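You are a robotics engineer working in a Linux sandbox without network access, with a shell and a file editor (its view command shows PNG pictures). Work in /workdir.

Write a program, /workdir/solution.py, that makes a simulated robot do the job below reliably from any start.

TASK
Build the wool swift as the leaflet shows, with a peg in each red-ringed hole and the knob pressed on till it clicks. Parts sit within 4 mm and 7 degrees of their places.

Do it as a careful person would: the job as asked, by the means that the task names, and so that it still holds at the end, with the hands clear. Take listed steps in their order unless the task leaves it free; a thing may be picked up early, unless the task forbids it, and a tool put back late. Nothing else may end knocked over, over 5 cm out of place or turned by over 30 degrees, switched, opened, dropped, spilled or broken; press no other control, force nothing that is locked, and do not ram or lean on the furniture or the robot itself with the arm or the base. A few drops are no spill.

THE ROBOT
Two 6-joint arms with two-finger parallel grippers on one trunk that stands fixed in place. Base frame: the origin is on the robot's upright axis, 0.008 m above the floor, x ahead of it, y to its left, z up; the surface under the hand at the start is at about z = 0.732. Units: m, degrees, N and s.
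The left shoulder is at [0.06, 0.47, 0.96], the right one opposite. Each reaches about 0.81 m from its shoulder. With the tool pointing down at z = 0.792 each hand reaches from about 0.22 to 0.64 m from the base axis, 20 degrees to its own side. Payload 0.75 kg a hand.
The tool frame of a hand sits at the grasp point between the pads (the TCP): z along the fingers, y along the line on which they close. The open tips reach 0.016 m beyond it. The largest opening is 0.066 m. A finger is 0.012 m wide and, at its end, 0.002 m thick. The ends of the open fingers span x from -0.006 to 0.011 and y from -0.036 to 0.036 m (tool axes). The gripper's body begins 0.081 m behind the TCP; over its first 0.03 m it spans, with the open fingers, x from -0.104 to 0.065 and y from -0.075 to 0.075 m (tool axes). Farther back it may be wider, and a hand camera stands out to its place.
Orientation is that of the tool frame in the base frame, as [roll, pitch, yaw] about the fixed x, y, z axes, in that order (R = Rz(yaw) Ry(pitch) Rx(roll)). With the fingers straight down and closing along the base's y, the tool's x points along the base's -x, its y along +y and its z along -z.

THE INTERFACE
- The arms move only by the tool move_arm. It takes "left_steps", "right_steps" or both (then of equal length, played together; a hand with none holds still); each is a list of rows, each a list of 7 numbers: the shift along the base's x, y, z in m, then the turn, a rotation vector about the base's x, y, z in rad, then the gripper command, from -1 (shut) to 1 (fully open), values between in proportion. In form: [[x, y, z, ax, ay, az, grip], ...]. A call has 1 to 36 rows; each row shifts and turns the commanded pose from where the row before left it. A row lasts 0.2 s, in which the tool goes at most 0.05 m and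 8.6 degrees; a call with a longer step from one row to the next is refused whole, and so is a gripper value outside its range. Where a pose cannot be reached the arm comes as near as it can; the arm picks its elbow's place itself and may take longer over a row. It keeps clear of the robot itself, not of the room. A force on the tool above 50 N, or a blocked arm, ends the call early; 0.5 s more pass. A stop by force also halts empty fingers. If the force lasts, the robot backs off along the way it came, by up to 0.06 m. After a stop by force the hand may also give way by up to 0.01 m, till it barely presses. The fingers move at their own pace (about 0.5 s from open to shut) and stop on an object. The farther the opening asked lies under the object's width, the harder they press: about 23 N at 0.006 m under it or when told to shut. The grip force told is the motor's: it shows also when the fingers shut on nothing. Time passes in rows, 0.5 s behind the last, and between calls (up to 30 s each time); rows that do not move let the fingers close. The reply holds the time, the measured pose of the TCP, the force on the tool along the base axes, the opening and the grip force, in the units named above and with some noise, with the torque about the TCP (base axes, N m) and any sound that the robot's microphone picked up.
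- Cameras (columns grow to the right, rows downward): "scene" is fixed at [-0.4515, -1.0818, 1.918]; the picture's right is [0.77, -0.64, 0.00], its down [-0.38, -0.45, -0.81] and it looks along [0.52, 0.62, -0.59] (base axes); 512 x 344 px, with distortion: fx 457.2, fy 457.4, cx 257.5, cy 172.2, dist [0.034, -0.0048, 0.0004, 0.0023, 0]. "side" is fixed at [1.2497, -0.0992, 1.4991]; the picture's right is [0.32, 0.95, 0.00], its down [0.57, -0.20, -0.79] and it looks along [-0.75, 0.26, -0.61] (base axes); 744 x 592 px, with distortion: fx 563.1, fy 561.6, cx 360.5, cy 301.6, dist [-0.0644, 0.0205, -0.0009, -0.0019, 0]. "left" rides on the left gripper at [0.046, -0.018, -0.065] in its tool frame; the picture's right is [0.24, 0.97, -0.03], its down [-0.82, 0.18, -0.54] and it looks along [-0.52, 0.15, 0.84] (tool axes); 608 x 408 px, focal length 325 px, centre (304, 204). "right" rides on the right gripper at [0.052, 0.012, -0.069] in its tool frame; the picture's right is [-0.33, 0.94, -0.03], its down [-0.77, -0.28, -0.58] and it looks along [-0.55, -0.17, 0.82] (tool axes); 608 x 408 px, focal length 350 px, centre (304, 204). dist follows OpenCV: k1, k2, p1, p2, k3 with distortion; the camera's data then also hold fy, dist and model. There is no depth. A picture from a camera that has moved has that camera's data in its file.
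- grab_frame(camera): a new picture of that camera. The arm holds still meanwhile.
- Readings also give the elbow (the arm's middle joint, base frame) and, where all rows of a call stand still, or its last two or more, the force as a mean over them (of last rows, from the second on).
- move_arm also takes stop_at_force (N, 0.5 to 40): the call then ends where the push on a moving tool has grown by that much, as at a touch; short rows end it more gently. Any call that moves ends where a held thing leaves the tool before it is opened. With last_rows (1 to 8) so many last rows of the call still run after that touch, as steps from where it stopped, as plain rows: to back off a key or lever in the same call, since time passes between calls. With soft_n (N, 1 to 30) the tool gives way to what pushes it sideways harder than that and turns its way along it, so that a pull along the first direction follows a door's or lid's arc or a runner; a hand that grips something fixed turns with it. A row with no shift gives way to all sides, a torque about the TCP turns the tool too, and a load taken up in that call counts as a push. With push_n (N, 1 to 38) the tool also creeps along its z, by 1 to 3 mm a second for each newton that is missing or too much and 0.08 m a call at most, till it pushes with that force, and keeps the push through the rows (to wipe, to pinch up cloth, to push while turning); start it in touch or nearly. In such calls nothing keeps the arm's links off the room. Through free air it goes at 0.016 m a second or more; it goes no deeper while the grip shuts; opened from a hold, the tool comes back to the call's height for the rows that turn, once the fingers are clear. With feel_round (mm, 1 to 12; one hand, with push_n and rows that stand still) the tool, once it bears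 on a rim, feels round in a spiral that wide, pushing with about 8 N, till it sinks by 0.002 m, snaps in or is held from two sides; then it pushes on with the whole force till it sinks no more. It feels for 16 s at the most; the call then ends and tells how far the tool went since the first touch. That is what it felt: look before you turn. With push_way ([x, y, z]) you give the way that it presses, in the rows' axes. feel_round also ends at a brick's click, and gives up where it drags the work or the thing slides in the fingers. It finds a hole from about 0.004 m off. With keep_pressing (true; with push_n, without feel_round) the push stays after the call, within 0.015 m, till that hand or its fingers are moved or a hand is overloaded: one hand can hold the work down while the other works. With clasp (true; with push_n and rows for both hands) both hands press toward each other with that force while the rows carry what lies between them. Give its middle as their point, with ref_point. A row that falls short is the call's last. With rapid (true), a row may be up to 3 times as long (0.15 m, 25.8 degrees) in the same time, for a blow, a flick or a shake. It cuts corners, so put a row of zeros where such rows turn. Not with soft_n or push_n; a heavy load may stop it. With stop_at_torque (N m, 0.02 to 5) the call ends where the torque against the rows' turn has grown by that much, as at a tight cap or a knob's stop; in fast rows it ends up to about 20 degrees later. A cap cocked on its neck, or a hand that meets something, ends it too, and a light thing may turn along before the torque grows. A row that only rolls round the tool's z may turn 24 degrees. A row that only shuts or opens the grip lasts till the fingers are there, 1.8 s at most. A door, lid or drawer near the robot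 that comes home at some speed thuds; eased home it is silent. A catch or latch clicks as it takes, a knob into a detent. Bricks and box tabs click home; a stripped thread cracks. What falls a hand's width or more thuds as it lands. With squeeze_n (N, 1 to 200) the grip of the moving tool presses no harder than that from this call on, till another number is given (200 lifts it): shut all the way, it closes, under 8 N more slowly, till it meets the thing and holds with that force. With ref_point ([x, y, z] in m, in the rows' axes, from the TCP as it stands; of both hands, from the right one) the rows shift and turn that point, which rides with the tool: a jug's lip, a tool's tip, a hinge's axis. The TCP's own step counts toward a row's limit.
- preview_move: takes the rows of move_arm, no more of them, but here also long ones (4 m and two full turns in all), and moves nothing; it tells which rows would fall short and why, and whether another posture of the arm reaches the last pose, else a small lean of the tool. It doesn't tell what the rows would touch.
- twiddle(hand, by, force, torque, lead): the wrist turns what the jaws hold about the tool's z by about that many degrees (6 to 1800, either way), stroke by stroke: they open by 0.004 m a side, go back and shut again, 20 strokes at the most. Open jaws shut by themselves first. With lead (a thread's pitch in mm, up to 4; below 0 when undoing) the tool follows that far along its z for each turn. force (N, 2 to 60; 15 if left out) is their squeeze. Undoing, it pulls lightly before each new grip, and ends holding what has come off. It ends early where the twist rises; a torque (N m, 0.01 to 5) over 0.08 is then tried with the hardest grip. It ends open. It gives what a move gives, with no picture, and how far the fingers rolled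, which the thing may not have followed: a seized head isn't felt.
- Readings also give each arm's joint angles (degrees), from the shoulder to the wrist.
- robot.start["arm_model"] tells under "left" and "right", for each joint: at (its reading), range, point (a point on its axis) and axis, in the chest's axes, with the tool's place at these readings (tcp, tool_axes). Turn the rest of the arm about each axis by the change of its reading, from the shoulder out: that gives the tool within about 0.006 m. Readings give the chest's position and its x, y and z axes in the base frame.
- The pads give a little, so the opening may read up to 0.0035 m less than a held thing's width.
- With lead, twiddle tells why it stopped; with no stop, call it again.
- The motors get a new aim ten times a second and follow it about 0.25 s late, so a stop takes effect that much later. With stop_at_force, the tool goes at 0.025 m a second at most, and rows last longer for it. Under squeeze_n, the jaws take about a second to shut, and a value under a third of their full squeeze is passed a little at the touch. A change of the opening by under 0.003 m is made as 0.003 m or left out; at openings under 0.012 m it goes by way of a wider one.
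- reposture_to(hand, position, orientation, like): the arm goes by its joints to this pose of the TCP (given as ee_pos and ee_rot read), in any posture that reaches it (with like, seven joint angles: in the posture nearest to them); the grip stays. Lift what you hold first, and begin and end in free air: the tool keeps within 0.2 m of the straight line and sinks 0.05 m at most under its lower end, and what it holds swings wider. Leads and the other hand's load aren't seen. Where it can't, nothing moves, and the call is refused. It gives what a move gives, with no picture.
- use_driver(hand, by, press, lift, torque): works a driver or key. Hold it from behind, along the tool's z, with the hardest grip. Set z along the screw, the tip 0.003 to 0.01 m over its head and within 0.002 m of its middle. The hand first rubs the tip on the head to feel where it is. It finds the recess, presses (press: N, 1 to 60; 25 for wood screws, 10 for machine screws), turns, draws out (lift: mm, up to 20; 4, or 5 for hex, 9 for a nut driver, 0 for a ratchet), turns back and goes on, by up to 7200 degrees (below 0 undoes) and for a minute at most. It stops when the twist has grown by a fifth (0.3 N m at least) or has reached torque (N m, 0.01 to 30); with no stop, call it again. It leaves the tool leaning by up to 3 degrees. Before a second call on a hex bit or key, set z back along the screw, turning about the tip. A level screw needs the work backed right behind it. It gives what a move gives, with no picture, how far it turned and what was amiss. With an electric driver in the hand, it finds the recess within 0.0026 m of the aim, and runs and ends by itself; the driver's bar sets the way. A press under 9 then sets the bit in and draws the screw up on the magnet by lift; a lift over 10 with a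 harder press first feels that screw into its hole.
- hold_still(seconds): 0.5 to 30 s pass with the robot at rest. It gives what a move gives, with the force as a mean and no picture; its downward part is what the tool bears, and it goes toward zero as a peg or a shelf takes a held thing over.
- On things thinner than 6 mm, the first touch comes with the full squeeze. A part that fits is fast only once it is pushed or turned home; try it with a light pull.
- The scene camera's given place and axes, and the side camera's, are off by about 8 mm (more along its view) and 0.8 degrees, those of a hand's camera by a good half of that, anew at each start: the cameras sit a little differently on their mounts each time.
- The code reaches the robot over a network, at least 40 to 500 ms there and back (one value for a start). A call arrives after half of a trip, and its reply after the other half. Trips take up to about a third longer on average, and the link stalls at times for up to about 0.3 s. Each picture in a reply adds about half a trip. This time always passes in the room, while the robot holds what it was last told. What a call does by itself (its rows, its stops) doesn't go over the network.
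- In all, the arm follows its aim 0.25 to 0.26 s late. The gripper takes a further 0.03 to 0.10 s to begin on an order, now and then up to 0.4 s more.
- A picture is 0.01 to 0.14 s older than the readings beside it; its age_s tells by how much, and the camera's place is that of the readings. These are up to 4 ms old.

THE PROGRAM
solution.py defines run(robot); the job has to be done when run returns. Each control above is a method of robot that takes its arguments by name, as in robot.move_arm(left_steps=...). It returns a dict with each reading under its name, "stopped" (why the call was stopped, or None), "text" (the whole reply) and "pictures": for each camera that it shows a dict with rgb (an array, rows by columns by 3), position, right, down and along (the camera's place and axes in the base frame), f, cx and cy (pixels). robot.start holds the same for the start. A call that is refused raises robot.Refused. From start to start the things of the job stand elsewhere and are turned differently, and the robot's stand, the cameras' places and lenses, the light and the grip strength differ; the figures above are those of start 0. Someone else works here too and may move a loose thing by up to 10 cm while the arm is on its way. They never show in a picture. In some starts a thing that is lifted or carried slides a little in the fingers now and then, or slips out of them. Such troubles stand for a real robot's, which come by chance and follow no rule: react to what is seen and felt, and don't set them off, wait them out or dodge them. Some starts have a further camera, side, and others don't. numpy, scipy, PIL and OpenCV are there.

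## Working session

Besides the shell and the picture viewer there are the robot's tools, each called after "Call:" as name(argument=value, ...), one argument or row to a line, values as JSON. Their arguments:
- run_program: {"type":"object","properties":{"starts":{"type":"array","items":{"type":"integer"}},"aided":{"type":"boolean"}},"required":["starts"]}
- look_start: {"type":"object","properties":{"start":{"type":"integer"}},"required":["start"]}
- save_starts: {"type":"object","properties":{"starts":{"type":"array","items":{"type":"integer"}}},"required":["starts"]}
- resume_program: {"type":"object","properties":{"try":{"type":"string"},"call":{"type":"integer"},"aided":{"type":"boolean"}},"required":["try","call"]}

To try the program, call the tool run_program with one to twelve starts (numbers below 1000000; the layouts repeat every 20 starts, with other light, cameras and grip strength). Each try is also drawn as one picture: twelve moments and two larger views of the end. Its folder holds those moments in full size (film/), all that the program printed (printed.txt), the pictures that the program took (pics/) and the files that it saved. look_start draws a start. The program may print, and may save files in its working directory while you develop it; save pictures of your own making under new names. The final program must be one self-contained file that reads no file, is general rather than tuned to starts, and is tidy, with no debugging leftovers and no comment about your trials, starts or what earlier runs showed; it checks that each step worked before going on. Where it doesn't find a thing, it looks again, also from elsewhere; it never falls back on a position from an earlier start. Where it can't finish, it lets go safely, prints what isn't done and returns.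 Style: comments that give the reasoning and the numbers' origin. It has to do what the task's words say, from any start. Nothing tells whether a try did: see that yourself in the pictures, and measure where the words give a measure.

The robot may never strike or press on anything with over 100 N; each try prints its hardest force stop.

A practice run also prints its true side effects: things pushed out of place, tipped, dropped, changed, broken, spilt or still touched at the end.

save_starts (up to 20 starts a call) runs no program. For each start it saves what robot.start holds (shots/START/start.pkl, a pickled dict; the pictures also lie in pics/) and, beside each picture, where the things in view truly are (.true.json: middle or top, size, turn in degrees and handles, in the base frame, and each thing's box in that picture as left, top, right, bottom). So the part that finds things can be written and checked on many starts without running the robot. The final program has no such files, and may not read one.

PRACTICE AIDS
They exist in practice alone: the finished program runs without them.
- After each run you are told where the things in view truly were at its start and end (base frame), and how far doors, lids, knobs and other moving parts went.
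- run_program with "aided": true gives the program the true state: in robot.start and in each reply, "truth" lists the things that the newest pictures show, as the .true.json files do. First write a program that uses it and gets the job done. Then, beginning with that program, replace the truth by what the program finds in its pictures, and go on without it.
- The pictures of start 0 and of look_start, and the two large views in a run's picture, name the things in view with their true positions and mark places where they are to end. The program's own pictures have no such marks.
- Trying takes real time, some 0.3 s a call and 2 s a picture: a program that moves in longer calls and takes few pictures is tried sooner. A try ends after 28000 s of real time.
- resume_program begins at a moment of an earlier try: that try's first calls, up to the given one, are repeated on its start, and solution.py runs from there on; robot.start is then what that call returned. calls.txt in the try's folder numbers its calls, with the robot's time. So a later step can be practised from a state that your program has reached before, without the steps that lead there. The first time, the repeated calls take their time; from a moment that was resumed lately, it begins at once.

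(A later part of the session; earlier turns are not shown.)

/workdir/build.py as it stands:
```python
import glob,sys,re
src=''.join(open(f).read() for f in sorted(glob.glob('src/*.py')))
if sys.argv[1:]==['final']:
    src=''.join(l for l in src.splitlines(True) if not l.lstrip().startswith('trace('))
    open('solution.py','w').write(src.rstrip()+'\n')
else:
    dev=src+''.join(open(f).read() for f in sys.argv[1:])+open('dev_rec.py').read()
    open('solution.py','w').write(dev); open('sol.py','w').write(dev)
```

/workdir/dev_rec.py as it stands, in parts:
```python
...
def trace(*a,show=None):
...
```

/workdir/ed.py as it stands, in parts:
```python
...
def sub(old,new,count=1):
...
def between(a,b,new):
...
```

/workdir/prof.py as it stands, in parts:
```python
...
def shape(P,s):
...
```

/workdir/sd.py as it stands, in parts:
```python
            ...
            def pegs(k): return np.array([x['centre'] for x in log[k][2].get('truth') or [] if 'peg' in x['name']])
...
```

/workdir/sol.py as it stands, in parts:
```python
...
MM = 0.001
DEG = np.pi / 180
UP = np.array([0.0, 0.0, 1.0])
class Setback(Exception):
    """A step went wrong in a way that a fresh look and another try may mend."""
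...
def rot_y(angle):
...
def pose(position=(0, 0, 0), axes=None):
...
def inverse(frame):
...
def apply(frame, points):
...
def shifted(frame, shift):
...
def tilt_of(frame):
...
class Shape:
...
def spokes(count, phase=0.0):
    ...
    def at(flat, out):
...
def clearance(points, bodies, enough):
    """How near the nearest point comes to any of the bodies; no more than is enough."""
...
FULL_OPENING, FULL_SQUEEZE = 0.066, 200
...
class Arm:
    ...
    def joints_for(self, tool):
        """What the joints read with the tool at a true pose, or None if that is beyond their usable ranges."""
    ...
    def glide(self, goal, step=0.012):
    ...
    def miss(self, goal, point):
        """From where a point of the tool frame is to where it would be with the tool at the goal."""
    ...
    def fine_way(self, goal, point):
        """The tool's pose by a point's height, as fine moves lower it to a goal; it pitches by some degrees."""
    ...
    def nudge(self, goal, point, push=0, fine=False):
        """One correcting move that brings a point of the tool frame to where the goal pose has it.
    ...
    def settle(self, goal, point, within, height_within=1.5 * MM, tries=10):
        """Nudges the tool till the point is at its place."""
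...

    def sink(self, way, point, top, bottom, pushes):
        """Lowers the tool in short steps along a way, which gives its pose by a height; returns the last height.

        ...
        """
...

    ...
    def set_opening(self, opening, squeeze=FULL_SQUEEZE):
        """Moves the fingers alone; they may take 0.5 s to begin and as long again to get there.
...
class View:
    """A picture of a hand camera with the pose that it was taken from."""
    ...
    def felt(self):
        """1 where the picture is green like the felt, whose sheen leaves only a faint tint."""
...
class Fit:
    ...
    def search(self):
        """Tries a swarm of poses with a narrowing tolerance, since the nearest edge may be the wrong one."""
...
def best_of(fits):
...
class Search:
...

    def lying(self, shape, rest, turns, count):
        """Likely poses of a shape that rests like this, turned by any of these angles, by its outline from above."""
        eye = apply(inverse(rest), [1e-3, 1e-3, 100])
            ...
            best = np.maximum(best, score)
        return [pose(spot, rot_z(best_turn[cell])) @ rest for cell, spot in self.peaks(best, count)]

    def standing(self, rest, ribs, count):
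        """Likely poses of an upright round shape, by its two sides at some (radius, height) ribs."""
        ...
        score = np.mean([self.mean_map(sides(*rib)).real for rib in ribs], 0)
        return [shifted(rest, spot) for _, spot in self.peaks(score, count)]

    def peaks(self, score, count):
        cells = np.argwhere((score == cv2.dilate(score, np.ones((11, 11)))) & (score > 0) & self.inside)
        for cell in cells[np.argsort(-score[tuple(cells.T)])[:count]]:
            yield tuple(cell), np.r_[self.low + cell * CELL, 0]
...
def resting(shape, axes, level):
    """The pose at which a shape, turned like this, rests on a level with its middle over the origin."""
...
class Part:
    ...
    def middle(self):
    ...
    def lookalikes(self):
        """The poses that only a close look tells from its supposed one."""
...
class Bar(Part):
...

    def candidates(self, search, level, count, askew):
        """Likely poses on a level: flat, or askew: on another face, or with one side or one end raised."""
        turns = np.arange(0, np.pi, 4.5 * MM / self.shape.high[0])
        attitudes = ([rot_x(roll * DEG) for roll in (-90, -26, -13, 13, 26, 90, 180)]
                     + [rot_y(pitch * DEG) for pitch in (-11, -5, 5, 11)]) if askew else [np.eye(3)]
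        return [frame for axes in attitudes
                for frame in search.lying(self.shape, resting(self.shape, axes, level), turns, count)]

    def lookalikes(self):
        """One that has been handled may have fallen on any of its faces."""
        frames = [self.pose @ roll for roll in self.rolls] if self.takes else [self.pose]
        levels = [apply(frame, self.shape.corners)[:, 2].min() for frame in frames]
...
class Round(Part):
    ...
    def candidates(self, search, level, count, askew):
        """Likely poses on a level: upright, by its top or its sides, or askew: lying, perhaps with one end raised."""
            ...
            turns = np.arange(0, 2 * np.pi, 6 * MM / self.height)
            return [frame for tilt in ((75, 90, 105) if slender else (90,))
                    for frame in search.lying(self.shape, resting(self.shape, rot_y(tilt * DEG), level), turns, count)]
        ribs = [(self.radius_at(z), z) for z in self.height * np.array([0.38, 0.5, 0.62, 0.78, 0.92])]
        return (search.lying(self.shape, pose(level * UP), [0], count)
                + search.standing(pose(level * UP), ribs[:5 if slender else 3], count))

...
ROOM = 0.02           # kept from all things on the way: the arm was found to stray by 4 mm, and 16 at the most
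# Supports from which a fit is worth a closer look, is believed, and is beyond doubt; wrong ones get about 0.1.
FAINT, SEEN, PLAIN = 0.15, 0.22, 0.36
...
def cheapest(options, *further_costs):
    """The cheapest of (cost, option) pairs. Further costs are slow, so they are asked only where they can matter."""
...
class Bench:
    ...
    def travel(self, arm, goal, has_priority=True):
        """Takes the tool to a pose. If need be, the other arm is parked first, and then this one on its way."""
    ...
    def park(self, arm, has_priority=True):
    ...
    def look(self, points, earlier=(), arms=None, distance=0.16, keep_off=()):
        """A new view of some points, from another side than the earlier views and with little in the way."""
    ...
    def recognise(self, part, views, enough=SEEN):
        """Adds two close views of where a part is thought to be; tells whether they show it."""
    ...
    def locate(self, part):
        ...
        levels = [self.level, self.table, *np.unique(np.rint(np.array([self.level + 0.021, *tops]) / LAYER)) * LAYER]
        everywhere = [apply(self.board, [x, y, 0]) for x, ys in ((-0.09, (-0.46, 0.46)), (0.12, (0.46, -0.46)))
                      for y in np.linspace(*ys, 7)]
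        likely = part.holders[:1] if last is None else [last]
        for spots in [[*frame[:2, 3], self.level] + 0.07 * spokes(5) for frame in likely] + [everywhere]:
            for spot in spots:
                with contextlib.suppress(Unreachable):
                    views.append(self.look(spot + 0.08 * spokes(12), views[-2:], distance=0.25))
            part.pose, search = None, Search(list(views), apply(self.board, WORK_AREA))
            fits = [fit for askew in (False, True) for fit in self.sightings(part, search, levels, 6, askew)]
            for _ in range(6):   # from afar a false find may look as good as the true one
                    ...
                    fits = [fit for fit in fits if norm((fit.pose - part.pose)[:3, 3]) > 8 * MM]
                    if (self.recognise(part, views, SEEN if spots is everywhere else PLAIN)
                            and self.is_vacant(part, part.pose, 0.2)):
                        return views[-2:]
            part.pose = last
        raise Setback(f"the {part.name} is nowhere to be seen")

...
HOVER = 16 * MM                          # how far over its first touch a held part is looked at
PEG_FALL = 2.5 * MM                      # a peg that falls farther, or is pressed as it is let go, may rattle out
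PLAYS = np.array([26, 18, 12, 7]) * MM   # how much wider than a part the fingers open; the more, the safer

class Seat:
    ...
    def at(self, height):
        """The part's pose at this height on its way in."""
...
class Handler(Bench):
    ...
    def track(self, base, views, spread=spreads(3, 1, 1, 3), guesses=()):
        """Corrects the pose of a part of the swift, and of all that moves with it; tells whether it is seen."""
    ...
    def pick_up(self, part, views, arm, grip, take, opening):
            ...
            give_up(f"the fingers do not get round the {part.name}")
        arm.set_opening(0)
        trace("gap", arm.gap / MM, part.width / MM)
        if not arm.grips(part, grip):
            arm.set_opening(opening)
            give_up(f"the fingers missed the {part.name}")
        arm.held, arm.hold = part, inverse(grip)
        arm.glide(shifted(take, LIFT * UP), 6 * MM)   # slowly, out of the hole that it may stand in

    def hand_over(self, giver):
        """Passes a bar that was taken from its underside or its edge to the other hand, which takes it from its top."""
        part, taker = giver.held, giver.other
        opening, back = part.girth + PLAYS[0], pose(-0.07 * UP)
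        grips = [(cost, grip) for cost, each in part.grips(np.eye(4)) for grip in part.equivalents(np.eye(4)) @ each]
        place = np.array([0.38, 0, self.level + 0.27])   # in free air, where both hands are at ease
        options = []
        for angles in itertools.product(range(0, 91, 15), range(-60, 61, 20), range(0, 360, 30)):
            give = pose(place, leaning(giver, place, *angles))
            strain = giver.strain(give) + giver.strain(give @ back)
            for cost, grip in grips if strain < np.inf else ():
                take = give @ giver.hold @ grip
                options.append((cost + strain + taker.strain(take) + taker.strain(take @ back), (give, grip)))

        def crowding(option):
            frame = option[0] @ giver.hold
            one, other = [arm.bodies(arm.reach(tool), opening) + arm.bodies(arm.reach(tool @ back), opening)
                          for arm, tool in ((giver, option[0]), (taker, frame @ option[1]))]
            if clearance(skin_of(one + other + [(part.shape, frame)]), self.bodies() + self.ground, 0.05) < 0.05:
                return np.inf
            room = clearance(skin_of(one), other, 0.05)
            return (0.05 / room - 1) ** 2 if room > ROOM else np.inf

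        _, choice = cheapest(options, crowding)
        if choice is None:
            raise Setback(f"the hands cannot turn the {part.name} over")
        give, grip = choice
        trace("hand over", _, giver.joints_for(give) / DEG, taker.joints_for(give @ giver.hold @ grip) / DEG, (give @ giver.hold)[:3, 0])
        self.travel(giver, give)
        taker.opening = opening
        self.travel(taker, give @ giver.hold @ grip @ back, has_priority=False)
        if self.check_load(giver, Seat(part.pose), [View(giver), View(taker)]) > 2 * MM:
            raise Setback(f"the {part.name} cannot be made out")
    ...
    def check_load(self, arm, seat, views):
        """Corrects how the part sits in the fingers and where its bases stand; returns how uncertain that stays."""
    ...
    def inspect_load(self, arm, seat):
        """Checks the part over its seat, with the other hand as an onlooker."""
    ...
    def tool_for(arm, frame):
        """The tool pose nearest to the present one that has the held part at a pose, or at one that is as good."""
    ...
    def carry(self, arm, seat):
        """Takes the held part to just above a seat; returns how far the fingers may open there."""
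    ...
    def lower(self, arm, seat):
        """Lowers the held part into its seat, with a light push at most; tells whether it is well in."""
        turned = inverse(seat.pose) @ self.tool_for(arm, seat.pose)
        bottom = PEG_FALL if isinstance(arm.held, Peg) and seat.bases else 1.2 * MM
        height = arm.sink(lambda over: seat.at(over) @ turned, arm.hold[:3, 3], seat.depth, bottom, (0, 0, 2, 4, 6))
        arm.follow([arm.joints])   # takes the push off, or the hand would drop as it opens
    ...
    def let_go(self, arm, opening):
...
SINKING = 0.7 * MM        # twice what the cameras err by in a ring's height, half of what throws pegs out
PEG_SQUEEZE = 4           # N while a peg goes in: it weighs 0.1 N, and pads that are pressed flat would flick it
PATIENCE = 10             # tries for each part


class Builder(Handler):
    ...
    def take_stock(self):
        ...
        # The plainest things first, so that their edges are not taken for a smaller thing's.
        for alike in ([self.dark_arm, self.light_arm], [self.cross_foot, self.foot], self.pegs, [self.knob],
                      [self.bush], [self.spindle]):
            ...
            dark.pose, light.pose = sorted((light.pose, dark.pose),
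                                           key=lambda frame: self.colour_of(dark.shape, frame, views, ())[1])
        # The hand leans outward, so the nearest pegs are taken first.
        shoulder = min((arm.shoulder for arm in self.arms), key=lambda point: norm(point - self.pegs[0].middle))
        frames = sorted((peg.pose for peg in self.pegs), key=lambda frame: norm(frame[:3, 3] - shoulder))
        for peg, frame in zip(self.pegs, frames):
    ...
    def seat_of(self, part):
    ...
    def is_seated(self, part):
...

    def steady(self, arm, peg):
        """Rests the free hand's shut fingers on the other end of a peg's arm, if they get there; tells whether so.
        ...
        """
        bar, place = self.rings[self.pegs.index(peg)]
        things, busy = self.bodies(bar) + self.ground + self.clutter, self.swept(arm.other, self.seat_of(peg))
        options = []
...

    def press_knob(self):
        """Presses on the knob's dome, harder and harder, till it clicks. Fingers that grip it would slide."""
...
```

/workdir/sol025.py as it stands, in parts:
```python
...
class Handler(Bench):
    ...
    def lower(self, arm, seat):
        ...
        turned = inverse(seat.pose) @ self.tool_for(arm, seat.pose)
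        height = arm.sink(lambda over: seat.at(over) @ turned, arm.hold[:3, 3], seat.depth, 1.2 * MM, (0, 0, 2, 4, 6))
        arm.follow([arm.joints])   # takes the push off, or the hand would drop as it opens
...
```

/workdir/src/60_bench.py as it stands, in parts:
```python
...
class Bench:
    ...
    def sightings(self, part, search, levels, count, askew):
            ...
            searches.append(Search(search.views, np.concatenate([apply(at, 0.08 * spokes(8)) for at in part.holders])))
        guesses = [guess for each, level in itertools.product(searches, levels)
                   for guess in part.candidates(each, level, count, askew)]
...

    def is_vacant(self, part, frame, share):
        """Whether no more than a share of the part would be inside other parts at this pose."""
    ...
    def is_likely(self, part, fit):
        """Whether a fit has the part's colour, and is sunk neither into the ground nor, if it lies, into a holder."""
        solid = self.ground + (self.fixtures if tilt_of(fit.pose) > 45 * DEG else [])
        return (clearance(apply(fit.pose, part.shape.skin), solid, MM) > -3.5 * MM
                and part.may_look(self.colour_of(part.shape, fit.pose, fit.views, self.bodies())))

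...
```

```bash
cd /workdir && export OMP_NUM_THREADS=1; cat ed.py; cat replay.py | head -60; python - <<'E'
from ed import *
sub('''    def lying(self, shape, rest, turns, count):
        """Likely poses of a shape that rests like this, turned by any of these angles, by its outline from above."""''','''    def lying(self, shape, rest, turns):
        """Likely poses of a shape that rests like this, turned by any of these angles, by its outline from above."""''')
sub('for cell, spot in self.peaks(best, count)]','for cell, spot in self.peaks(best)]')
sub('def standing(self, rest, ribs, count):','def standing(self, rest, ribs):')
sub('for _, spot in self.peaks(score, count)]','for _, spot in self.peaks(score)]')
sub('''    def peaks(self, score, count):
''','''    def peaks(self, score):
        """The cells and spots of a map's highest peaks, the best first."""
''')
sub('[:count]]:','[:60]]:')
sub('''    def candidates(self, search, level, count, askew):
        """Likely poses on a level: flat, or askew: on another face, or with one side or one end raised."""''','''    def candidates(self, search, level, askew):
        """Lists of likely poses on a level: flat, or askew: on another face, or with one side or one end raised."""''')
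sub('''        return [frame for axes in attitudes
                for frame in search.lying(self.shape, resting(self.shape, axes, level), turns, count)]''','''        return [search.lying(self.shape, resting(self.shape, axes, level), turns) for axes in attitudes]''')
sub('for pitch in (-11, -5, 5, 11)]','for pitch in (-11, -6, -2.5, 2.5, 6, 11)]')
sub('''    def candidates(self, search, level, count, askew):
        """Likely poses on a level: upright, by its top or its sides, or askew: lying, perhaps with one end raised."""''','''    def candidates(self, search, level, askew):
        """Lists of likely poses on a level: upright, by its top or its sides, or askew: lying, perhaps aslant."""''')
sub('''            return [frame for tilt in ((75, 90, 105) if slender else (90,))
                    for frame in search.lying(self.shape, resting(self.shape, rot_y(tilt * DEG), level), turns, count)]''','''            return [search.lying(self.shape, resting(self.shape, rot_y(tilt * DEG), level), turns)
                    for tilt in ((75, 90, 105) if slender else (90,))]''')
sub('''        return (search.lying(self.shape, pose(level * UP), [0], count)
                + search.standing(pose(level * UP), ribs[:5 if slender else 3], count))''','''        upright = pose(level * UP)
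        return [search.lying(self.shape, upright, [0]), search.standing(upright, ribs[:5 if slender else 3])]''')
between('''        guesses = [guess for each, level in itertools.product(searches, levels)''','''    def is_vacant(self, part, frame, share):''','''        rankings = [ranking for each, level in itertools.product(searches, levels)
                    for ranking in part.candidates(each, level, askew)]
        for ranking in rankings + ([] if askew else [part.holders]):
            possible = (guess for guess in ranking if self.is_vacant(part, guess, 0.3) and self.is_borne(part, guess))
            for guess in itertools.islice(possible, count):
                fit = self.fit(part, guess, search.views, spreads(3, 3, 6, 2 if isinstance(part, Bar) else 6))
                trace("   candidate", part.name, guess[:3, 3].round(3), "support", fit.support, "tilt", tilt_of(fit.pose) / DEG, self.colour_of(part.shape, fit.pose, search.views, self.bodies()), self.is_likely(part, fit)) if fit.support > 0.15 else 0
                if fit.support > FAINT * part.contrast and self.is_likely(part, fit):
                    yield fit

    def find(self, parts, search):
        """Gives poses to as many of some like parts as a search shows on the felt or on the table."""
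        fits = []
        for askew, enough in ((False, PLAIN), (True, SEEN)):
            fits += self.sightings(parts[-1], search, [self.level, self.table], len(parts) + 5, askew)
            for part in parts:
                part.pose = None
            for part in parts:
                best = best_of(fit for fit in fits if self.is_vacant(part, fit.pose, 0.12))
                if best and best.support > enough * part.contrast:
                    part.pose = best.pose
                    trace("found", part.name, part.middle.round(3), "support", best.support, "tilt", tilt_of(part.pose) / DEG)
            if parts[-1].pose is not None:
                return

''')
sub('''        """Whether a fit has the part's colour, and is sunk neither into the ground nor, if it lies, into a holder."""
        solid = self.ground + (self.fixtures if tilt_of(fit.pose) > 45 * DEG else [])
        return (clearance(apply(fit.pose, part.shape.skin), solid, MM) > -3.5 * MM
''','''        """Whether a fit has the part's colour and is not sunk into the ground, another part or, lying, a holder."""
        solid = self.ground + (self.fixtures if tilt_of(fit.pose) > 45 * DEG else [])
        return (clearance(apply(fit.pose, part.shape.skin), solid, MM) > -3.5 * MM
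                and self.is_vacant(part, fit.pose, 0.2)
''')
sub('for alike in ([self.dark_arm, self.light_arm], [self.cross_foot, self.foot], self.pegs, [self.knob],','for alike in ([self.light_arm, self.dark_arm], [self.foot, self.cross_foot], self.pegs, [self.knob],')
sub('''        """One that has been handled may have fallen on any of its faces."""
        frames = [self.pose @ roll for roll in self.rolls] if self.takes else [self.pose]''','''        """One that has been handled may have fallen on any of its faces, and one that seems overturned may not be."""
        doubtful = self.takes or tilt_of(self.pose) > 45 * DEG
        frames = [self.pose @ roll for roll in self.rolls] if doubtful else [self.pose]''')
sub('''                                           key=lambda frame: self.colour_of(dark.shape, frame, views, ())[1])
''','''                                           key=lambda frame: self.colour_of(dark.shape, frame, views, ())[1])
            for bar in (light, dark):   # both were sought by the dark one's shape, which is the light one's overturned
                self.refit(bar, views, guesses=bar.lookalikes())
''')
E
grep -n "def is_vacant" -B3 -A3 src/60_bench.py | head -20; python build.py; python f5.py 027_start154; grep -e found -e refit v/f5_027_start154.txt
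```

```text
import glob
def sub(old,new,count=1):
    hits=[f for f in glob.glob('src/*.py') if old in open(f).read()]
    assert len(hits)==1,(hits,old)
    s=open(hits[0]).read(); assert count==0 or s.count(old)==count,(s.count(old),old)
    open(hits[0],'w').write(s.replace(old,new))
def between(a,b,new):
    hits=[f for f in glob.glob('src/*.py') if a in open(f).read()]
    assert len(hits)==1,(hits,a)
    s=open(hits[0]).read(); assert s.count(a)==1,a; i=s.index(a); j=s.index(b,i+1) if b else len(s)
    open(hits[0],'w').write(s[:i]+new+s[j:])
import pickle,glob,cv2,numpy as np
class End(BaseException): pass
class Replay:
    class Refused(Exception): pass
    def __init__(s,d,stop=None):
        s.start,s.log=pickle.load(open(glob.glob(f'runs/{d}/log.pkl')[0],'rb')); s.i=0; s.stop=stop or len(s.log)
    def __getattr__(s,n):
        if n.startswith('__'): raise AttributeError(n)
        def g(**k):
            if s.i>=s.stop: raise End()
            m,_,r=s.log[s.i]
            if m!=n: print('replay diverged at',s.i,m,n); raise End()
            s.i+=1; r=dict(r); r['pictures']={a:{**p,'rgb':cv2.imdecode(p['rgb'],1)} for a,p in r['pictures'].items()}
            return r
        return g
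def views_of(S,d,stop=None,most=999):
    """all views of a run, without running its logic"""
    R=Replay(d,stop); arms={h:S.Arm(R,h) for h in('left','right')}; V=[]; arms['left'].other=arms['right']; arms['right'].other=arms['left']
    while R.i<R.stop and len(V)<most:
        n,k,r=R.log[R.i]
        if n=='grab_frame' and k['camera'] in arms:
            v=S.View(arms[k['camera']]); v.call=R.i; v.state={h:(a.joints.copy(),a.gap) for h,a in arms.items()}; v.truth=r.get('truth'); V.append(v)
        else:
            R.i+=1
            if 'left_ee_pos' in r:
                for a in arms.values(): a.read(r)
    return list(arms.values()),V
def calibrated(S,d,stop=None,most=999):
    import os
    arms,V=views_of(S,d,stop,most); f=glob.glob(f'runs/{d}')[0]+'/cal.pkl'
    if not os.path.exists(f):
        z,_=S.calibrate(arms,V[:28],0.75); pickle.dump((z,[a.errors for a in arms]),open(f,'wb'))
    z,c=pickle.load(open(f,'rb'))
    for a,x in zip(arms,c): a.set_errors(x)
    for v in V: v.place()
    return arms,V,z
220-            if parts[-1].pose is not None:
221-                return
222-
223:    def is_vacant(self, part, frame, share):
224-        """Whether no more than a share of the part would be inside other parts at this pose."""
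225-        points = apply(frame, part.shape.middle + 0.8 * (part.shape.skin - part.shape.middle))
226-        inside = [shape.contains(apply(inverse(at), points)) for shape, at in self.bodies(part)[len(self.fixtures):]]
027_start154 | weak dark arm ['0.333'] | scale -0.0% | t 184
[0] found light arm [0.477 0.354 0.757] support 0.47 tilt 1.157
[0] found light arm [0.477 0.354 0.757] support 0.47 tilt 1.157
[0] found dark arm [0.569 0.505 0.754] support 0.333 tilt 4.253
[0] found foot [0.43  0.297 0.759] support 0.532 tilt 0.573
[0] found cross foot [0.492 0.094 0.759] support 0.503 tilt 1.219
[0] found peg 1 [ 0.6   -0.277  0.801] support 0.665 tilt 0.244
[0] found peg 2 [ 0.524 -0.275  0.801] support 0.617 tilt 0.147
[0] found peg 3 [ 0.526 -0.209  0.801] support 0.501 tilt 0.052
[0] found peg 4 [ 0.602 -0.211  0.801] support 0.419 tilt 0.125
[0] found knob [ 0.603 -0.129  0.76 ] support 0.529 tilt 1.342
[0] found bush [ 0.449 -0.148  0.755] support 0.458 tilt 3.443
[0] found spindle [ 0.414 -0.181  0.78 ] support 0.362 tilt 0.447
[0] refit foot support 0.604 moved [ 0.001 -0.001 -0.158] tilt 0.973 doubt 0.115 #0
[0] refit cross foot support 0.531 moved [-0.003 -0.002  0.015] tilt 0.583 doubt 0.121 #1
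[0] refit light arm support 0.519 moved [-0.014  0.066 -0.102] tilt 1.036 doubt 0.118 #2
[0] refit dark arm support 0.332 moved [-0.034  0.016 -0.036] tilt 4.33 doubt 0.305 #3
```

```bash
cd /workdir && export OMP_NUM_THREADS=1; cat sd.py; python sd.py "02[57]*" 2>&1 | cut -c1-200 | tail -80
```

```text
# sd.py GLOB: steadied peg insertions: rest depth, last sink height, true drop at release
import glob,re,sys,pickle,numpy as np
for d in sorted(glob.glob('runs/'+sys.argv[1])):
    L=open(d+'/trace.txt').read().splitlines(); log=pickle.load(open(d+'/slim.pkl','rb')); out=[]
    for i,l in enumerate(L):
        if ' steady ' in l and 'cost inf' not in l:
            rest=sink=None; n=0; stall=0
            for m in L[i+1:]:
                if ' rest ' in m: rest=float(m.strip(' ]').split()[-1])
                elif ' sink ' in m: sink=float(m.split()[3]); c=int(m[1:m.index(']')]); n+=1; stall=max(stall,int(m.split()[2]))
                elif 'refit peg' in m or 'SETBACK' in m or ' steady ' in m: break
            if sink is None: out.append('none'); continue
            def pegs(k): return np.array([x['centre'] for x in log[k][2].get('truth') or [] if 'peg' in x['name']])
            h='right' if 'right_steps' in log[c-1][1] else 'left'; p=np.array(log[c-1][2][h+'_ee_pos'])
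            zs=[]
            for k in (c-1,c,c+1):
                P=pegs(k); zs.append(P[np.argmin(np.linalg.norm(P[:,:2]-p[:2],axis=1)),2]*1000 if len(P) else np.nan)
            hz=[(log[k][2][h+'_ee_pos'][2]-p[2])*1000 for k in (c,c+1)]
            out.append(f'r{rest:.1f} s{sink:.1f}/{n}{"P%d"%stall if stall else ""} fall{zs[0]-zs[2]:.0f} h{hz[0]:+.1f}{hz[1]:+.1f}')
    print(d[-3:],' | '.join(out))
120 r-1.6 s0.8/8 fall0 h-0.3-0.3
122 r-1.3 s10.2/7P6 fall-16 h+0.0+15.4 | r-2.8 s0.2/8P2 fall-1 h+0.6+0.0 | r-1.1 s1.1/8 fall0 h-0.4-0.3 | r-1.6 s-0.1/6 fall0 h-0.3-0.3
123 r-2.3 s-0.1/13P2 fall0 h+0.1+0.7 | r-2.2 s1.1/8 fall-1 h+0.1+0.1 | r-1.8 s0.7/6 fall0 h-0.1-1.8
125 r-1.7 s1.0/5 fall2 h+0.0-3.6 | r-1.3 s0.2/13P4 fall0 h+0.4+0.2 | r-1.4 s0.4/7 fall0 h+0.1-1.3
127 r-3.1 s0.5/5 fall81 h-0.1-0.9 | r-1.3 s0.8/6 fall0 h+0.0+0.3 | r-1.8 s0.9/4 fall0 h-0.2-0.7 | r-1.8 s0.5/5 fall0 h+0.0-1.1
128 r-3.9 s9.0/10P6 fall-15 h-0.1+15.0 | r-1.0 s0.8/7 fall-1 h+0.0-1.7 | r-1.8 s0.9/7 fall0 h+0.1-1.6 | r-2.2 s0.1/8 fall-1 h+0.1+0.1
129 r-1.7 s0.6/8 fall0 h-0.5-0.8 | r-1.3 s0.4/5 fall0 h+0.8-1.3 | r-2.2 s0.6/8 fall0 h-0.1+0.1
130 r-1.6 s0.9/8 fall1 h-0.9-1.4 | r-1.3 s-0.2/7 fall0 h+0.2+0.1 | r-1.7 s0.9/8 fall0 h-0.4-0.5
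131 r-1.9 s0.6/6 fall1 h-0.9-1.2 | r-1.8 s0.6/4 fall0 h-0.2-4.4 | r-1.5 s-0.2/8 fall0 h-0.2-0.7
133 r-2.1 s-0.1/15P4 fall0 h-0.5-1.1 | r-1.9 s0.8/7 fall0 h-0.2-0.2 | r-1.1 s0.6/6 fall0 h-0.1-1.0
136 
137 r-1.8 s1.2/12P4 fall0 h+0.0-0.2 | r-1.5 s0.0/15P4 fall0 h-0.1-0.1 | r-1.5 s1.2/8 fall0 h-0.1-0.1
140 r-2.1 s2.2/5 fall2 h+0.0-0.3 | r-2.6 s1.2/8 fall0 h-0.3-0.6 | r-1.2 s1.4/6 fall0 h-0.3-0.4
141 r-1.5 s0.8/6 fall-1 h-0.1-1.8 | r-1.2 s1.8/5 fall1 h-0.6-0.9 | r-1.8 s2.1/6 fall0 h-0.2-0.4 | r-3.5 s1.0/6 fall2 h-0.1-0.1 | r-1.0 s0.7/5 fall0 h+0.1+0.1
142 r-1.8 s0.9/4 fall0 h+0.3-0.2 | r-2.4 s1.8/8 fall1 h-0.2-2.1 | r-1.8 s1.9/7P4 fall3 h-0.6-1.0
144 r-1.5 s2.0/6 fall0 h-0.4-0.3 | r-1.8 s1.6/5 fall1 h-0.8-1.3 | r-1.9 s1.1/7 fall1 h-0.2-0.1
146 r-1.3 s2.5/5 fall2 h-0.4-0.4 | r-5.8 s1.3/5 fall77 h-0.1-0.9 | r-1.7 s2.5/3 fall3 h-1.7-1.7 | r-1.5 s1.5/5 fall1 h-0.2-0.4 | r-1.2 s1.8/5 fall1 h+0.0+0.0 | r-1.3 s1.2/6 fall1 h-0.8-0.8
149 r-1.2 s0.8/6 fall0 h-0.1-0.2 | r-1.5 s0.8/9P4 fall0 h+0.0+0.1 | r-1.1 s1.4/7 fall0 h+0.1-0.6
152 r-1.6 s1.1/5 fall1 h-0.2-1.3 | r-1.7 s0.4/4 fall0 h+0.3-0.8 | r-2.1 s1.2/5 fall1 h-0.4-0.4
154 
155 r-1.1 s1.4/6 fall1 h-0.8-0.6 | r-1.6 s1.2/6 fall2 h-1.1-1.0
156 r-1.3 s1.9/5 fall0 h-0.1-0.2 | r-1.4 s0.5/5 fall0 h-1.0-2.2 | r-2.4 s1.5/6 fall0 h-0.1+0.0
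158 r-3.8 s1.3/6 fall0 h-0.5-0.5 | r-1.6 s0.6/7 fall0 h+0.2-1.1 | r-2.2 s2.1/6 fall2 h-0.7-0.6
159 r-1.1 s2.0/12P4 fall88 h+0.0+0.0 | r-2.3 s0.2/5 fall0 h-0.2-1.6 | r-1.0 s2.3/4 fall2 h-2.0-3.4 | r-1.3 s1.9/3 fall1 h-0.5-0.5
```

```bash
cd /workdir && export OMP_NUM_THREADS=1; ls runs | tr '\n' ' ' | cut -c1-3000; (nohup python f5.py $(ls runs | grep -e '^027' -e '^025') > v/f5_all.txt 2>&1 &) ; cat exp13.py; cat state.py
```

```text
002_start0 003_start0 003_start1 003_start12 003_start2 004_start3 005_start23 005_start25 005_start29 005_start36 005_start37 005_start38 006_start0 007_start0 008_start0 009_start0 010_start0 010_start25 011_start0 012_start0 013_start41 013_start42 013_start43 013_start44 013_start46 013_start47 013_start48 013_start49 013_start50 013_start51 013_start56 013_start58 014_start47 014_start49 015_start41 015_start47 015_start49 016_start60 016_start61 016_start63 016_start65 016_start68 016_start69 016_start70 016_start71 016_start73 016_start76 016_start78 016_start79 017_start71 018_start71 019_start82 019_start84 019_start85 019_start86 019_start87 019_start90 019_start91 019_start92 019_start94 019_start95 019_start97 019_start99 020_start47 021_start47 022_start71 023_start100 023_start101 023_start102 023_start104 023_start106 023_start110 023_start114 023_start115 023_start116 023_start117 023_start118 023_start119 024_start114 025_start120 025_start122 025_start123 025_start125 025_start127 025_start128 025_start129 025_start130 025_start131 025_start133 025_start136 025_start137 026_start136 027_start140 027_start141 027_start142 027_start144 027_start146 027_start149 027_start152 027_start154 027_start155 027_start156 027_start158 027_start159 


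def run(robot):
    B=restore(robot); B.take_stock=lambda:None; B.disturbed=True
    B.build(); B.leave()
# state.py RUN CALL: replays the run's own code up to a call; writes st_RUN_CALL.py, whose restore(robot) gives the Builder for resume_program
import sys,importlib.util,pickle,numpy as np,base64
from replay import *
run,stop=sys.argv[1],int(sys.argv[2])
spec=importlib.util.spec_from_file_location('sol',f'runs/{run}/solution.py'); S=importlib.util.module_from_spec(spec); sys.modules['sol']=S; spec.loader.exec_module(S)
S._OUT=open('v/state_trace.txt','w'); R=Replay(run,stop); B=S.Builder(R)
try: B.build()
except End: pass
print('replayed to',R.i)
st=dict(B={k:getattr(B,k) for k in('level','board','scale','site','peg_shoulder')},rings=[(B.parts.index(b),x) for b,x in B.rings],
 parts=[(p.pose,p.mounted,p.tries) for p in B.parts],
 arms=[({k:v for k,v in a.__dict__.items() if k not in('robot','other','held','reply')},B.parts.index(a.held) if a.held else None) for a in B.arms])
open(f'st_{run}_{stop}.py','w').write(f'''

def restore(robot):
    import pickle,base64
    st=pickle.loads(base64.b64decode({base64.b64encode(pickle.dumps(st))!r}))
    pic=dict(right=[1,0,0],down=[0,1,0],along=[0,0,1],position=[0,0,0]); robot.start['pictures']=dict(left=pic,right=pic)
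    B=Builder(robot); B.__dict__.update(st['B']); B.furnish(); B.make_kit(); B.rings=[(B.parts[i],x) for i,x in st['rings']]
    for b in (B.light_arm,B.dark_arm): b.shape=b.make_shape((-113,113))
    for p,s in zip(B.parts,st['parts']): p.pose,p.mounted,p.tries=s
    for a,(d,h) in zip(B.arms,st['arms']): a.__dict__.update(d); a.held=None if h is None else B.parts[h]; a.read(robot.start)
    return B
''')
```

```bash
cd /workdir && export OMP_NUM_THREADS=1; cat rel.py; python rel.py "027*" 2>&1 | cut -c1-220 | tail -70; grep -h " ease " runs/027_start140/trace.txt | cut -c1-170 | head -40
```

```text
# rel.py GLOB: every peg release on the swift: how (e=eased, s=sunk), measured to-go/tilt, true tilt of the peg, true fall
import glob,sys,pickle,numpy as np,re
for d in sorted(glob.glob('runs/'+sys.argv[1])):
    log=pickle.load(open(d+'/slim.pkl','rb')); L=[(int(l[1:l.index(']')]),l) for l in open(d+'/trace.txt').read().splitlines() if l[:1]=='[']; out=[]
    for i,(n,k,r) in enumerate(log):
        if n!='move_arm' or 'right_steps' not in k or k['right_steps'][0][6]<-.9: continue
        j=max([j for j in range(max(i-12,0),i) if 'right_steps' in log[j][1]],default=None)
        if j is None or log[j][1]['right_steps'][0][6]>-.9 or not .0095<log[j][2]['right_finger_gap']<.0135: continue
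        l=[l for c,l in L if i-2<=c<=i and re.search(' sink | ease ',l)]
        if not l: continue
        p=np.array(r['right_ee_pos']); near=lambda rr:min([x for x in rr.get('truth') or [] if 'peg' in x['name']],key=lambda x:np.linalg.norm(np.array(x['centre'])-p),default=None)
        a,b=near(log[i-1][2]),near(r); l=l[-1]
        s='e%.1f/%.1f'%(float(l.split()[4]),float(l.split('tilt ')[1].split()[0])) if ' ease ' in l else 's'
        if a and b:
            f=np.linalg.norm(np.array(a['centre'])-b['centre'])*1e3; s+=f":T{a['tilt']}"+(' BOOM' if f>8 else '')
        if s[0]=='e' or 'T0' not in s or 'BOOM' in s: out.append(s)
    print(d[5:8],d[-3:],' '.join(out))
027 140 e1.6/0.7:T0 s:T1 s:T1
027 141 e-0.6/0.5:T0 s:T1
027 142 e1.3/0.6:T0 s:T1 s:T1
027 144 e1.8/0.1:T0 s:T1 s:T1
027 146 e0.3/1.2:T1 s:T1 s:T0 BOOM s:T113 BOOM s:T1
027 149 e1.8/0.9:T1 s:T1
027 152 e0.6/0.3:T0 s:T1 s:T1
027 154 
027 155 e0.5/0.5:T0 e2.1/1.1:T1 s:T1
027 156 e1.2/0.3:T0 s:T1 s:T1 s:T1
027 158 e1.4/0.7:T0 s:T1 s:T1 s:T1
027 159 e1.9/1.1:T1 s:T2 BOOM s:T1
[403] ease to go 15.957 sunk 0.0 off [0.778 0.01 ] wanted 16.419 tilt 1.013 askew 0.069
[408] ease to go 13.787 sunk 0.0 off [-0.644 -0.366] wanted 14.619 tilt 1.344 askew 0.39
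[415] ease to go 14.004 sunk 0.0 off [2.6 2.1] wanted 11.619 tilt 2.656 askew 0.406
[418] ease to go 12.637 sunk 0.0 off [0.63  0.013] wanted 11.019 tilt 0.372 askew 3.578
[421] ease to go 11.44 sunk 0.136 off [-0.492  0.264] wanted 10.419 tilt 0.605 askew 1.072
[425] ease to go 9.739 sunk 0.197 off [-0.603 -0.317] wanted 9.219 tilt 0.664 askew 0.335
[428] ease to go 8.539 sunk 0.078 off [-0.135 -0.505] wanted 8.619 tilt 0.632 askew 0.43
[433] ease to go 6.591 sunk -0.07 off [ 0.176 -0.554] wanted 6.819 tilt 0.417 askew 0.318
[436] ease to go 6.646 sunk 0.131 off [ 0.124 -0.537] wanted 6.219 tilt 0.38 askew 0.43
[442] ease to go 3.8 sunk 0.061 off [-0.482 -0.255] wanted 3.819 tilt 0.393 askew 0.567
[446] ease to go 1.65 sunk 0.105 off [-0.653 -0.963] wanted 2.619 tilt 0.704 askew 0.29
```

```bash
cd /workdir && export OMP_NUM_THREADS=1; python - <<'E'
from ed import *
sub('''    def sink(self, way, point, top, bottom, pushes):''','''    def creep(self, goal, point):
        """Moves a point of the tool frame up or down by fine steps, till it has just passed its height at the goal."""
        start = -self.miss(goal, point)[2]
        for height in start - np.sign(start) * 0.8 * MM * np.arange(1, 20):
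            self.nudge(shifted(goal, height * UP), point, fine=True)
            trace("   rest" if start > 0 else "   rise", -self.miss(goal, point) / MM)
            if self.miss(goal, point)[2] * start > 0:
                break

    def sink(self, way, point, top, bottom, pushes):''')
between('''    def steady(self, arm, peg):''','''        bar, place = self.rings[self.pegs.index(peg)]
        things, busy''','''    def rest_for(self, arm, peg):
        """How the free hand may rest on the other end of a peg's arm, as (tool pose, lowest fingertip); or None."""
''')
between('''        arm.set_opening(0)
        _, choice = cheapest(options, crowding, cut_off)
        trace("steady"''','''    def press_knob(self):''','''        arm.set_opening(0)
        _, choice = cheapest(options, crowding, cut_off)
        trace("steady", peg.name, "cost", _, choice and arm.joints_for(choice[0]) / DEG)
        if choice is None:
            arm.set_opening(FULL_OPENING)
        return choice

    def lower_steadied(self, arm, tool, tip):
        """Lowers the held peg into its hole while the free hand rests on its arm; tells whether it is well in.

        The arms see-saw under less than 0.4 N, which cannot be felt. If one springs back, as when a peg that has
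        caught on the hole's edge slips in, the jolt makes all other pegs rattle out. Steadied, it cannot tip.
        """
        peg, helper = arm.held, arm.other
        self.travel(helper, shifted(tool, HOVER * UP), has_priority=False)
        helper.glide(shifted(tool, 7 * MM * UP), 6 * MM)
        helper.settle(shifted(tool, 4 * MM * UP), tip, 2 * MM)
        helper.creep(shifted(tool, -MM * UP), tip)
        self.track(*self.seat_of(peg).bases, [View(arm), View(helper)])
        is_in = self.enter(arm, self.seat_of(peg))
        helper.creep(shifted(tool, 1.5 * MM * UP), tip)
        helper.glide(shifted(tool, HOVER * UP), 4 * MM)
        self.park(helper, has_priority=False)
        return is_in

    def ease_in(self, arm, level):
        """Eases the held peg down into an arm that is free to tip; tells whether it may be let go.

        It goes by small steps, while both cameras watch whether its seat leaves the level that it has untouched.
        In the end it has to hang straight and free just over the hole's floor, or it may jump as it is let go.
        """
        def heights():
            """Of the peg over its seat, and of the seat under its level."""
            over = (arm.tool @ arm.hold)[2, 3] - seat.pose[2, 3]
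            return over, level - seat.pose[2, 3] - min(over, 0)

        peg, tip, tolerance = arm.held, arm.hold[:3, 3], PEG_TILT
        seat, inside = self.seat_of(peg), False
        way, wanted = arm.fine_way(self.tool_for(arm, seat.pose), tip), heights()[0]
        if wanted > seat.depth:
            wanted = seat.depth + 4 * MM
            arm.glide(way(wanted + 3 * MM), 6 * MM)
            arm.settle(way(wanted), tip, MM)
        level = np.clip(seat.pose[2, 3], level - MM, level + MM)   # looks from different sides differ by up to this
        for _ in range(40):
            self.check_load(arm, seat, [View(arm), View(arm.other)])
            seat, seen = self.seat_of(peg), arm.tool
            if heights()[0] > seat.depth:
                level = seat.pose[2, 3]
            to_go, sunk = heights()
            trace("ease", "to go", to_go / MM, "sunk", sunk / MM, "off", ((seen @ arm.hold) - seat.pose)[:2, 3] / MM, "wanted", wanted / MM, "tilt", tilt_of(seen @ arm.hold) / DEG, "askew", tilt_of(way(to_go) @ inverse(seen)) / DEG)
            inside = to_go < seat.depth - 3.5 * MM   # the chamfers of hole and peg are 2 mm deep together
            home = to_go - min(sunk, 0) < PEG_FALL and abs(sunk) < SINKING
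            if home and tilt_of(seen @ arm.hold) < tolerance or sunk > SINKING and not inside:
                break
            if home or not inside:
                tip = arm.hold[:3, 3]
                way = arm.fine_way(self.tool_for(arm, seat.at(sunk)), tip)
            if home:   # straightening it takes the jerky shoulder, so this is not done for ever
                wanted, tolerance = PEG_FALL, tolerance + 0.15 * DEG
                arm.nudge(way(wanted), tip)
                continue
            for _ in range(6):
                wanted += 0.6 * MM if sunk > SINKING else -0.6 * MM
                arm.nudge(way(wanted), tip, fine=True)
                if sunk > SINKING or abs(arm.miss(seen, tip)[2]) > 0.6 * MM:
                    break
        return inside

    def enter_peg(self, arm, seat):
        """Gets the held peg into its hole, with the free hand's help if that gets there; tells whether it is in."""
        rest = self.rest_for(arm.other, arm.held)
        if rest:
            if not self.lower_steadied(arm, *rest):
                return False
            self.inspect_load(arm, seat)
            trace("relevel", (self.seat_of(arm.held).pose[2, 3] - seat.pose[2, 3]) / MM)
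        return self.ease_in(arm, seat.pose[2, 3]) or self.back_out(arm, seat)

    def enter(self, arm, seat):
        """Lowers the held part into its seat, or else lifts it clear again; tells whether it is in."""
        return self.lower(arm, seat) or self.back_out(arm, seat)

    def back_out(self, arm, seat):
        arm.glide(self.tool_for(arm, seat.at(seat.depth + HOVER)), 6 * MM)
        return False

    def insert(self, arm):
        """Puts the held part into its seat, and looks whether it is there."""
        part = arm.held
        opening = self.carry(arm, self.seat_of(part))
        enter = self.enter
        if part in self.pegs:
            enter = self.enter_peg
            arm.set_opening(0, PEG_SQUEEZE)
        self.disturbed = True
        for _ in range(3):
            self.inspect_load(arm, self.seat_of(part))
            if enter(arm, self.seat_of(part)):
                break
        else:
            raise Setback(f"the {part.name} does not go in")
        self.let_go(arm, opening)
        seat, views = self.seat_of(part), [View(arm), View(arm.other)]
        part.pose = seat.pose
        for base in seat.bases:
            self.track(base, views)
        if not (self.refit(part, views) and self.is_seated(part)):
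            raise Setback(f"the {part.name} is not seen in its seat")
        self.disturbed = False

''')
sub('''        bottom = PEG_FALL if isinstance(arm.held, Peg) and seat.bases else 1.2 * MM
        height = arm.sink(lambda over: seat.at(over) @ turned, arm.hold[:3, 3], seat.depth, bottom, (0, 0, 2, 4, 6))''','''        height = arm.sink(lambda over: seat.at(over) @ turned, arm.hold[:3, 3], seat.depth, 1.2 * MM, (0, 0, 2, 4, 6))''')
sub('''PEG_FALL = 2.5 * MM                      # a peg that falls farther, or is pressed as it is let go, may rattle out
''','')
sub('''PEG_SQUEEZE = 4 ''','''PEG_FALL = 2.5 * MM       # a peg that falls farther as it is let go may rattle out,
PEG_TILT = 1.3 * DEG      # and so may one that leans by 2 degrees, at which it jams in its hole
PEG_SQUEEZE = 4 ''')
between('''        everywhere = [apply(self.board, [x, y, 0]) for x, ys in''','''            for spot in spots:
                with contextlib.suppress(Unreachable):
                    views.append(self.look(spot''','''        likely = part.holders[:1] if last is None else [last]
        rounds = [(PLAIN, [*frame[:2, 3], self.level] + 0.07 * spokes(5)) for frame in likely]
        for near, far, count in ((-0.09, 0.12, 7), (-0.04, 0.18, 8)):
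            sweep = [[x, y, 0] for x, end in ((near, 0.46), (far, -0.46)) for y in np.linspace(-end, end, count)]
            rounds.append((SEEN, apply(self.board, sweep)))
        for enough, spots in rounds:
''')
sub('''                    if (self.recognise(part, views, SEEN if spots is everywhere else PLAIN)
                            and self.is_vacant(part, part.pose, 0.2)):
                        return views[-2:]
            part.pose = last
''','''                    if self.recognise(part, views, enough) and self.is_vacant(part, part.pose, 0.2):
                        return views[-2:]
            part.pose = last
        part.tries += PATIENCE // 2   # it may well have left the table
''')
sub('''PATIENCE = 10             # tries for each part
''','')
sub('''# Supports from which a fit''','''PATIENCE = 10         # tries for each part
# Supports from which a fit''')
E
cat v/f5_all.txt | cut -c1-200; cat sim.py | head -120
```

```text
# sim.py [layouts]: the whole logic on a perfect kinematic robot with oracle perception
import sol as S, numpy as np, sys, time, traceback
from tools import *
from scipy.spatial.transform import Rotation
MM,DEG=S.MM,S.DEG
class Fake:
    class Refused(Exception): pass
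    def __init__(s,i): s.start=load(i)
W={}
def play(arm,rows):
    B=W['B']; W['rows']+=len(rows); W['calls']+=1
    arm.joints=arm.aim.copy(); arm.read_pose=arm.forward(arm.joints); held=W.get(arm.name)
    if held: held[0].true=arm.tool@held[1]
    if held and arm.opening>0:
        p=held[0]; W[arm.name]=held=None
        if p in B.pegs and S.norm((p.true-B.seat_of(p).pose)[:2,3])<.002: p.true=B.seat_of(p).pose
    if not held and arm.opening==0 and arm.gap>0:
        for p in B.parts:
            if p.shape.distance(S.apply(S.inverse(p.true)@arm.tool,S.PAD[None]),.02)<.0095: W[arm.name]=held=(p,S.inverse(arm.tool)@p.true)
    arm.gap=held[0].span(S.inverse(held[1])) if held else arm.opening
    if abs(arm.opening-.013)<1e-6 and arm.tool[2,3]<B.knob.true[2,3]+B.knob.height+.013: arm.clicks+=1
S.Arm.play=play
def vinit(v,arm):
    W['pics']+=1; v.arm=arm; v.joints=arm.joints; v.place()
S.View.__init__=vinit
S.View.shows=lambda s,p,o=():np.ones(len(p),bool)
def refit(B,part,views,spread=None,guesses=(),enough=0):
    ok=min(S.norm(S.apply(g,part.shape.middle)-S.apply(part.true,part.shape.middle)) for g in (guesses or [part.pose]))<.012
    if ok: part.pose=part.true
    return ok
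S.Bench.refit=refit
S.Handler.check_load=lambda B,arm,seat,views:0
class Se:
    def __init__(s,*a): pass
S.Search=Se
import types
S.Bench.sightings=lambda B,p,*a:[types.SimpleNamespace(pose=p.true,support=1)]
S.best_of=lambda f:list(f)[0]
def find(B,parts,search):
    for p in parts: p.pose=p.true
    return True
S.Bench.find=find
class FF:
    def __init__(s,*a): s.pose,s.growth,s.support,s.state=W['board'],W['scale']/W['B'].scale,1,np.zeros(7)
def world(i,rng=None):
    T=truth(i); b=[t for t in T if 'board' in t['name']][0]; sc=b['size'][0]/.88
    B=W['B']=S.Builder(Fake(i)); B.level=b['foot_top_z'][0]+.01*sc; B.scale=sc
    B.board=S.pose([*b['centre'][:2],B.level],S.rot_z((b['yaw']+90)*DEG)); B.furnish(); B.make_kit()
    pool=list(T)
    for p in B.parts:
        key={'foot':'swift foot','light arm':'swift arm','dark arm':'swift arm'}.get(p.name,'peg' if 'peg' in p.name else p.name)
        C=sorted([t for t in pool if key in t['name']],key=lambda t:t['centre'][1] if 'arm' in key else np.hypot(t['centre'][0]-.06,t['centre'][1]+.47))
        t=C[0]; pool.remove(t)
        if i==18 and p.name=='knob': t=dict(t,centre=[.482,-.463,B.table+p.height/2],tilt=180)
        R=S.rot_z(t['yaw']*DEG)
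        if t['tilt']:
            if isinstance(p,S.Bar) and t['tilt']>8: R=min([R@S.rot_x(k*t['tilt']*DEG) for k in(1,-1)],key=lambda R:-R[1,2])
            elif not isinstance(p,S.Bar): R=R@S.rot_y(t['tilt']*DEG)
        p.true=S.pose(t['centre'],R)@S.pose(-p.shape.middle); p.pose=p.true
    B.peg_shoulder=B.arms[1].shoulder; B.rings=[(bar,k*.113*sc) for bar in(B.light_arm,B.dark_arm) for k in(-1,1)]
    B.take_stock=lambda:None
    return B
def scatter(B,rng,lying):
    for p in B.parts:
        if rng.random()<.5:
            for _ in range(50):
                R=S.rot_y(np.pi/2) if lying and not isinstance(p,S.Bar) and rng.random()<.6 else np.eye(3)
                a=rng.uniform(0,6.3); turn=S.bearing(p.true[:3,0])+rng.uniform(-.3,.3) if isinstance(p,S.Bar) else rng.uniform(0,6.3)
                f=S.pose([*(p.middle[:2]+rng.uniform(.03,.1)*np.array([np.cos(a),np.sin(a)])),0],S.rot_z(turn))@S.resting(p.shape,R,B.level)
                loc=S.apply(S.inverse(B.board)@f,p.shape.middle)
                if S.clearance(S.apply(f,p.shape.skin),B.bodies(p),.01)>.008 and np.all(abs(loc[:2])<[.16,.41]): p.true=p.pose=f; break
if __name__=='__main__':
  for a in sys.argv[1:] or map(str,range(20)):
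    i,_,seed=a.partition(':'); i=int(i); W.clear(); W.update(rows=0,calls=0,pics=0); t=time.time(); S._OUT=open(f'v/sim_{a}.txt','w'); S.print=lambda *a,**k:print(*a,**k) if 'file' in k else 0
    B=world(i)
    if seed[:1]=='f':
        for p,k in zip((B.foot,B.cross_foot,B.light_arm,B.dark_arm),seed[1:]): p.true=p.pose=S.shifted(p.true@p.rolls[int(k)],(int(k)%2)*(p.width-p.height)/2*S.UP)
    elif seed: scatter(B,np.random.default_rng(int(seed)*100+i),int(seed)%2)
    try: B.build(); B.leave()
    except Exception: print(traceback.format_exc()[-400:])
    L=open(f'v/sim_{a}.txt').read().split('\n'); import collections
    costs=[L[k-1].split()[-1][:3]+l.split(' at ')[0].split()[-1][0] for k,l in enumerate(L) if l.startswith('[0] grip')]
    costs+=['S'+l.split()[5][:3] for l in L if l.startswith('[0] steady')]; costs.insert(0,'%d'%(S.bearing(B.site[:3,0])/DEG))
    print(a,B.site is not None and B.site[:2,3].round(2),' '.join(costs),W['calls'],W['rows'],W['pics'],'t%.0f'%(time.time()-t),dict(collections.Counter(l[12:] for l in L if 'SETBACK' in l)),[p.name for p in B.parts if not p.mounted],flush=True)
```

```bash
cd /workdir; export OMP_NUM_THREADS=1; grep -n "def creep\|def rest_for\|def lower_steadied\|def enter\|def back_out\|PATIENCE\|PEG_TILT\|PEG_FALL" src/*.py | cut -c1-150; cat v/f5_all.txt | cut -c1-200; pgrep -af f5.py | cut -c1-80; python build.py && timeout 300 python sim.py 3 2>&1 | tail -3 | cut -c1-300
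```

```text
src/20_arm.py:254:    def creep(self, goal, point):
src/60_bench.py:16:PATIENCE = 10         # tries for each part
src/60_bench.py:279:        part.tries += PATIENCE // 2   # it may well have left the table
src/70_build.py:7:PEG_FALL = 2.5 * MM       # a peg that falls farther as it is let go may rattle out,
src/70_build.py:8:PEG_TILT = 1.3 * DEG      # and so may one that leans by 2 degrees, at which it jams in its hole
src/70_build.py:155:    def rest_for(self, arm, peg):
src/70_build.py:184:    def lower_steadied(self, arm, tool, tip):
src/70_build.py:213:        peg, tip, tolerance = arm.held, arm.hold[:3, 3], PEG_TILT
src/70_build.py:229:            home = to_go - min(sunk, 0) < PEG_FALL and abs(sunk) < SINKING
src/70_build.py:236:                wanted, tolerance = PEG_FALL, tolerance + 0.15 * DEG
src/70_build.py:246:    def enter_peg(self, arm, seat):
src/70_build.py:256:    def enter(self, arm, seat):
src/70_build.py:260:    def back_out(self, arm, seat):
src/70_build.py:384:        return waiting[0] if waiting and waiting[0].tries < PATIENCE else None
src/70_build.py:388:        for _ in range(PATIENCE * len(self.parts)):
025_start120 | weak spindle ['0.34'] | scale -0.2% | t 78
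025_start122 | weak spindle ['0.301'] | scale -0.3% | t 71
025_start123 | weak spindle ['0.334'] | scale -0.0% | t 73
3 [0.4  0.04] 40 1.6l 3.8l 0.5r 1.7r 0.5l 1.0l 1.1r 1.7r 0.2r 0.5r 0.2r Sinf S1.0 S2.5 S1.9 361 2197 158 t34 {} []
```

```bash
cd /workdir && cp solution.py sol028.py
```

```text
(no output)
```

Call:
run_program(
  starts=[161,163,164,166,167,168,171,173,174,176,177,179],
  aided=true,
)

```text
start 161: the simulator could not run this start; take another

start 163: the simulator could not run this start; take another

start 164: the simulator could not run this start; take another

start 166: the simulator could not run this start; take another

start 167: the simulator could not run this start; take another

start 168: the simulator could not run this start; take another

start 171: the simulator could not run this start; take another

start 173: the simulator could not run this start; take another

start 174: the simulator could not run this start; take another

start 176: the simulator could not run this start; take another

start 177: the simulator could not run this start; take another

start 179: the simulator could not run this start; take another
```

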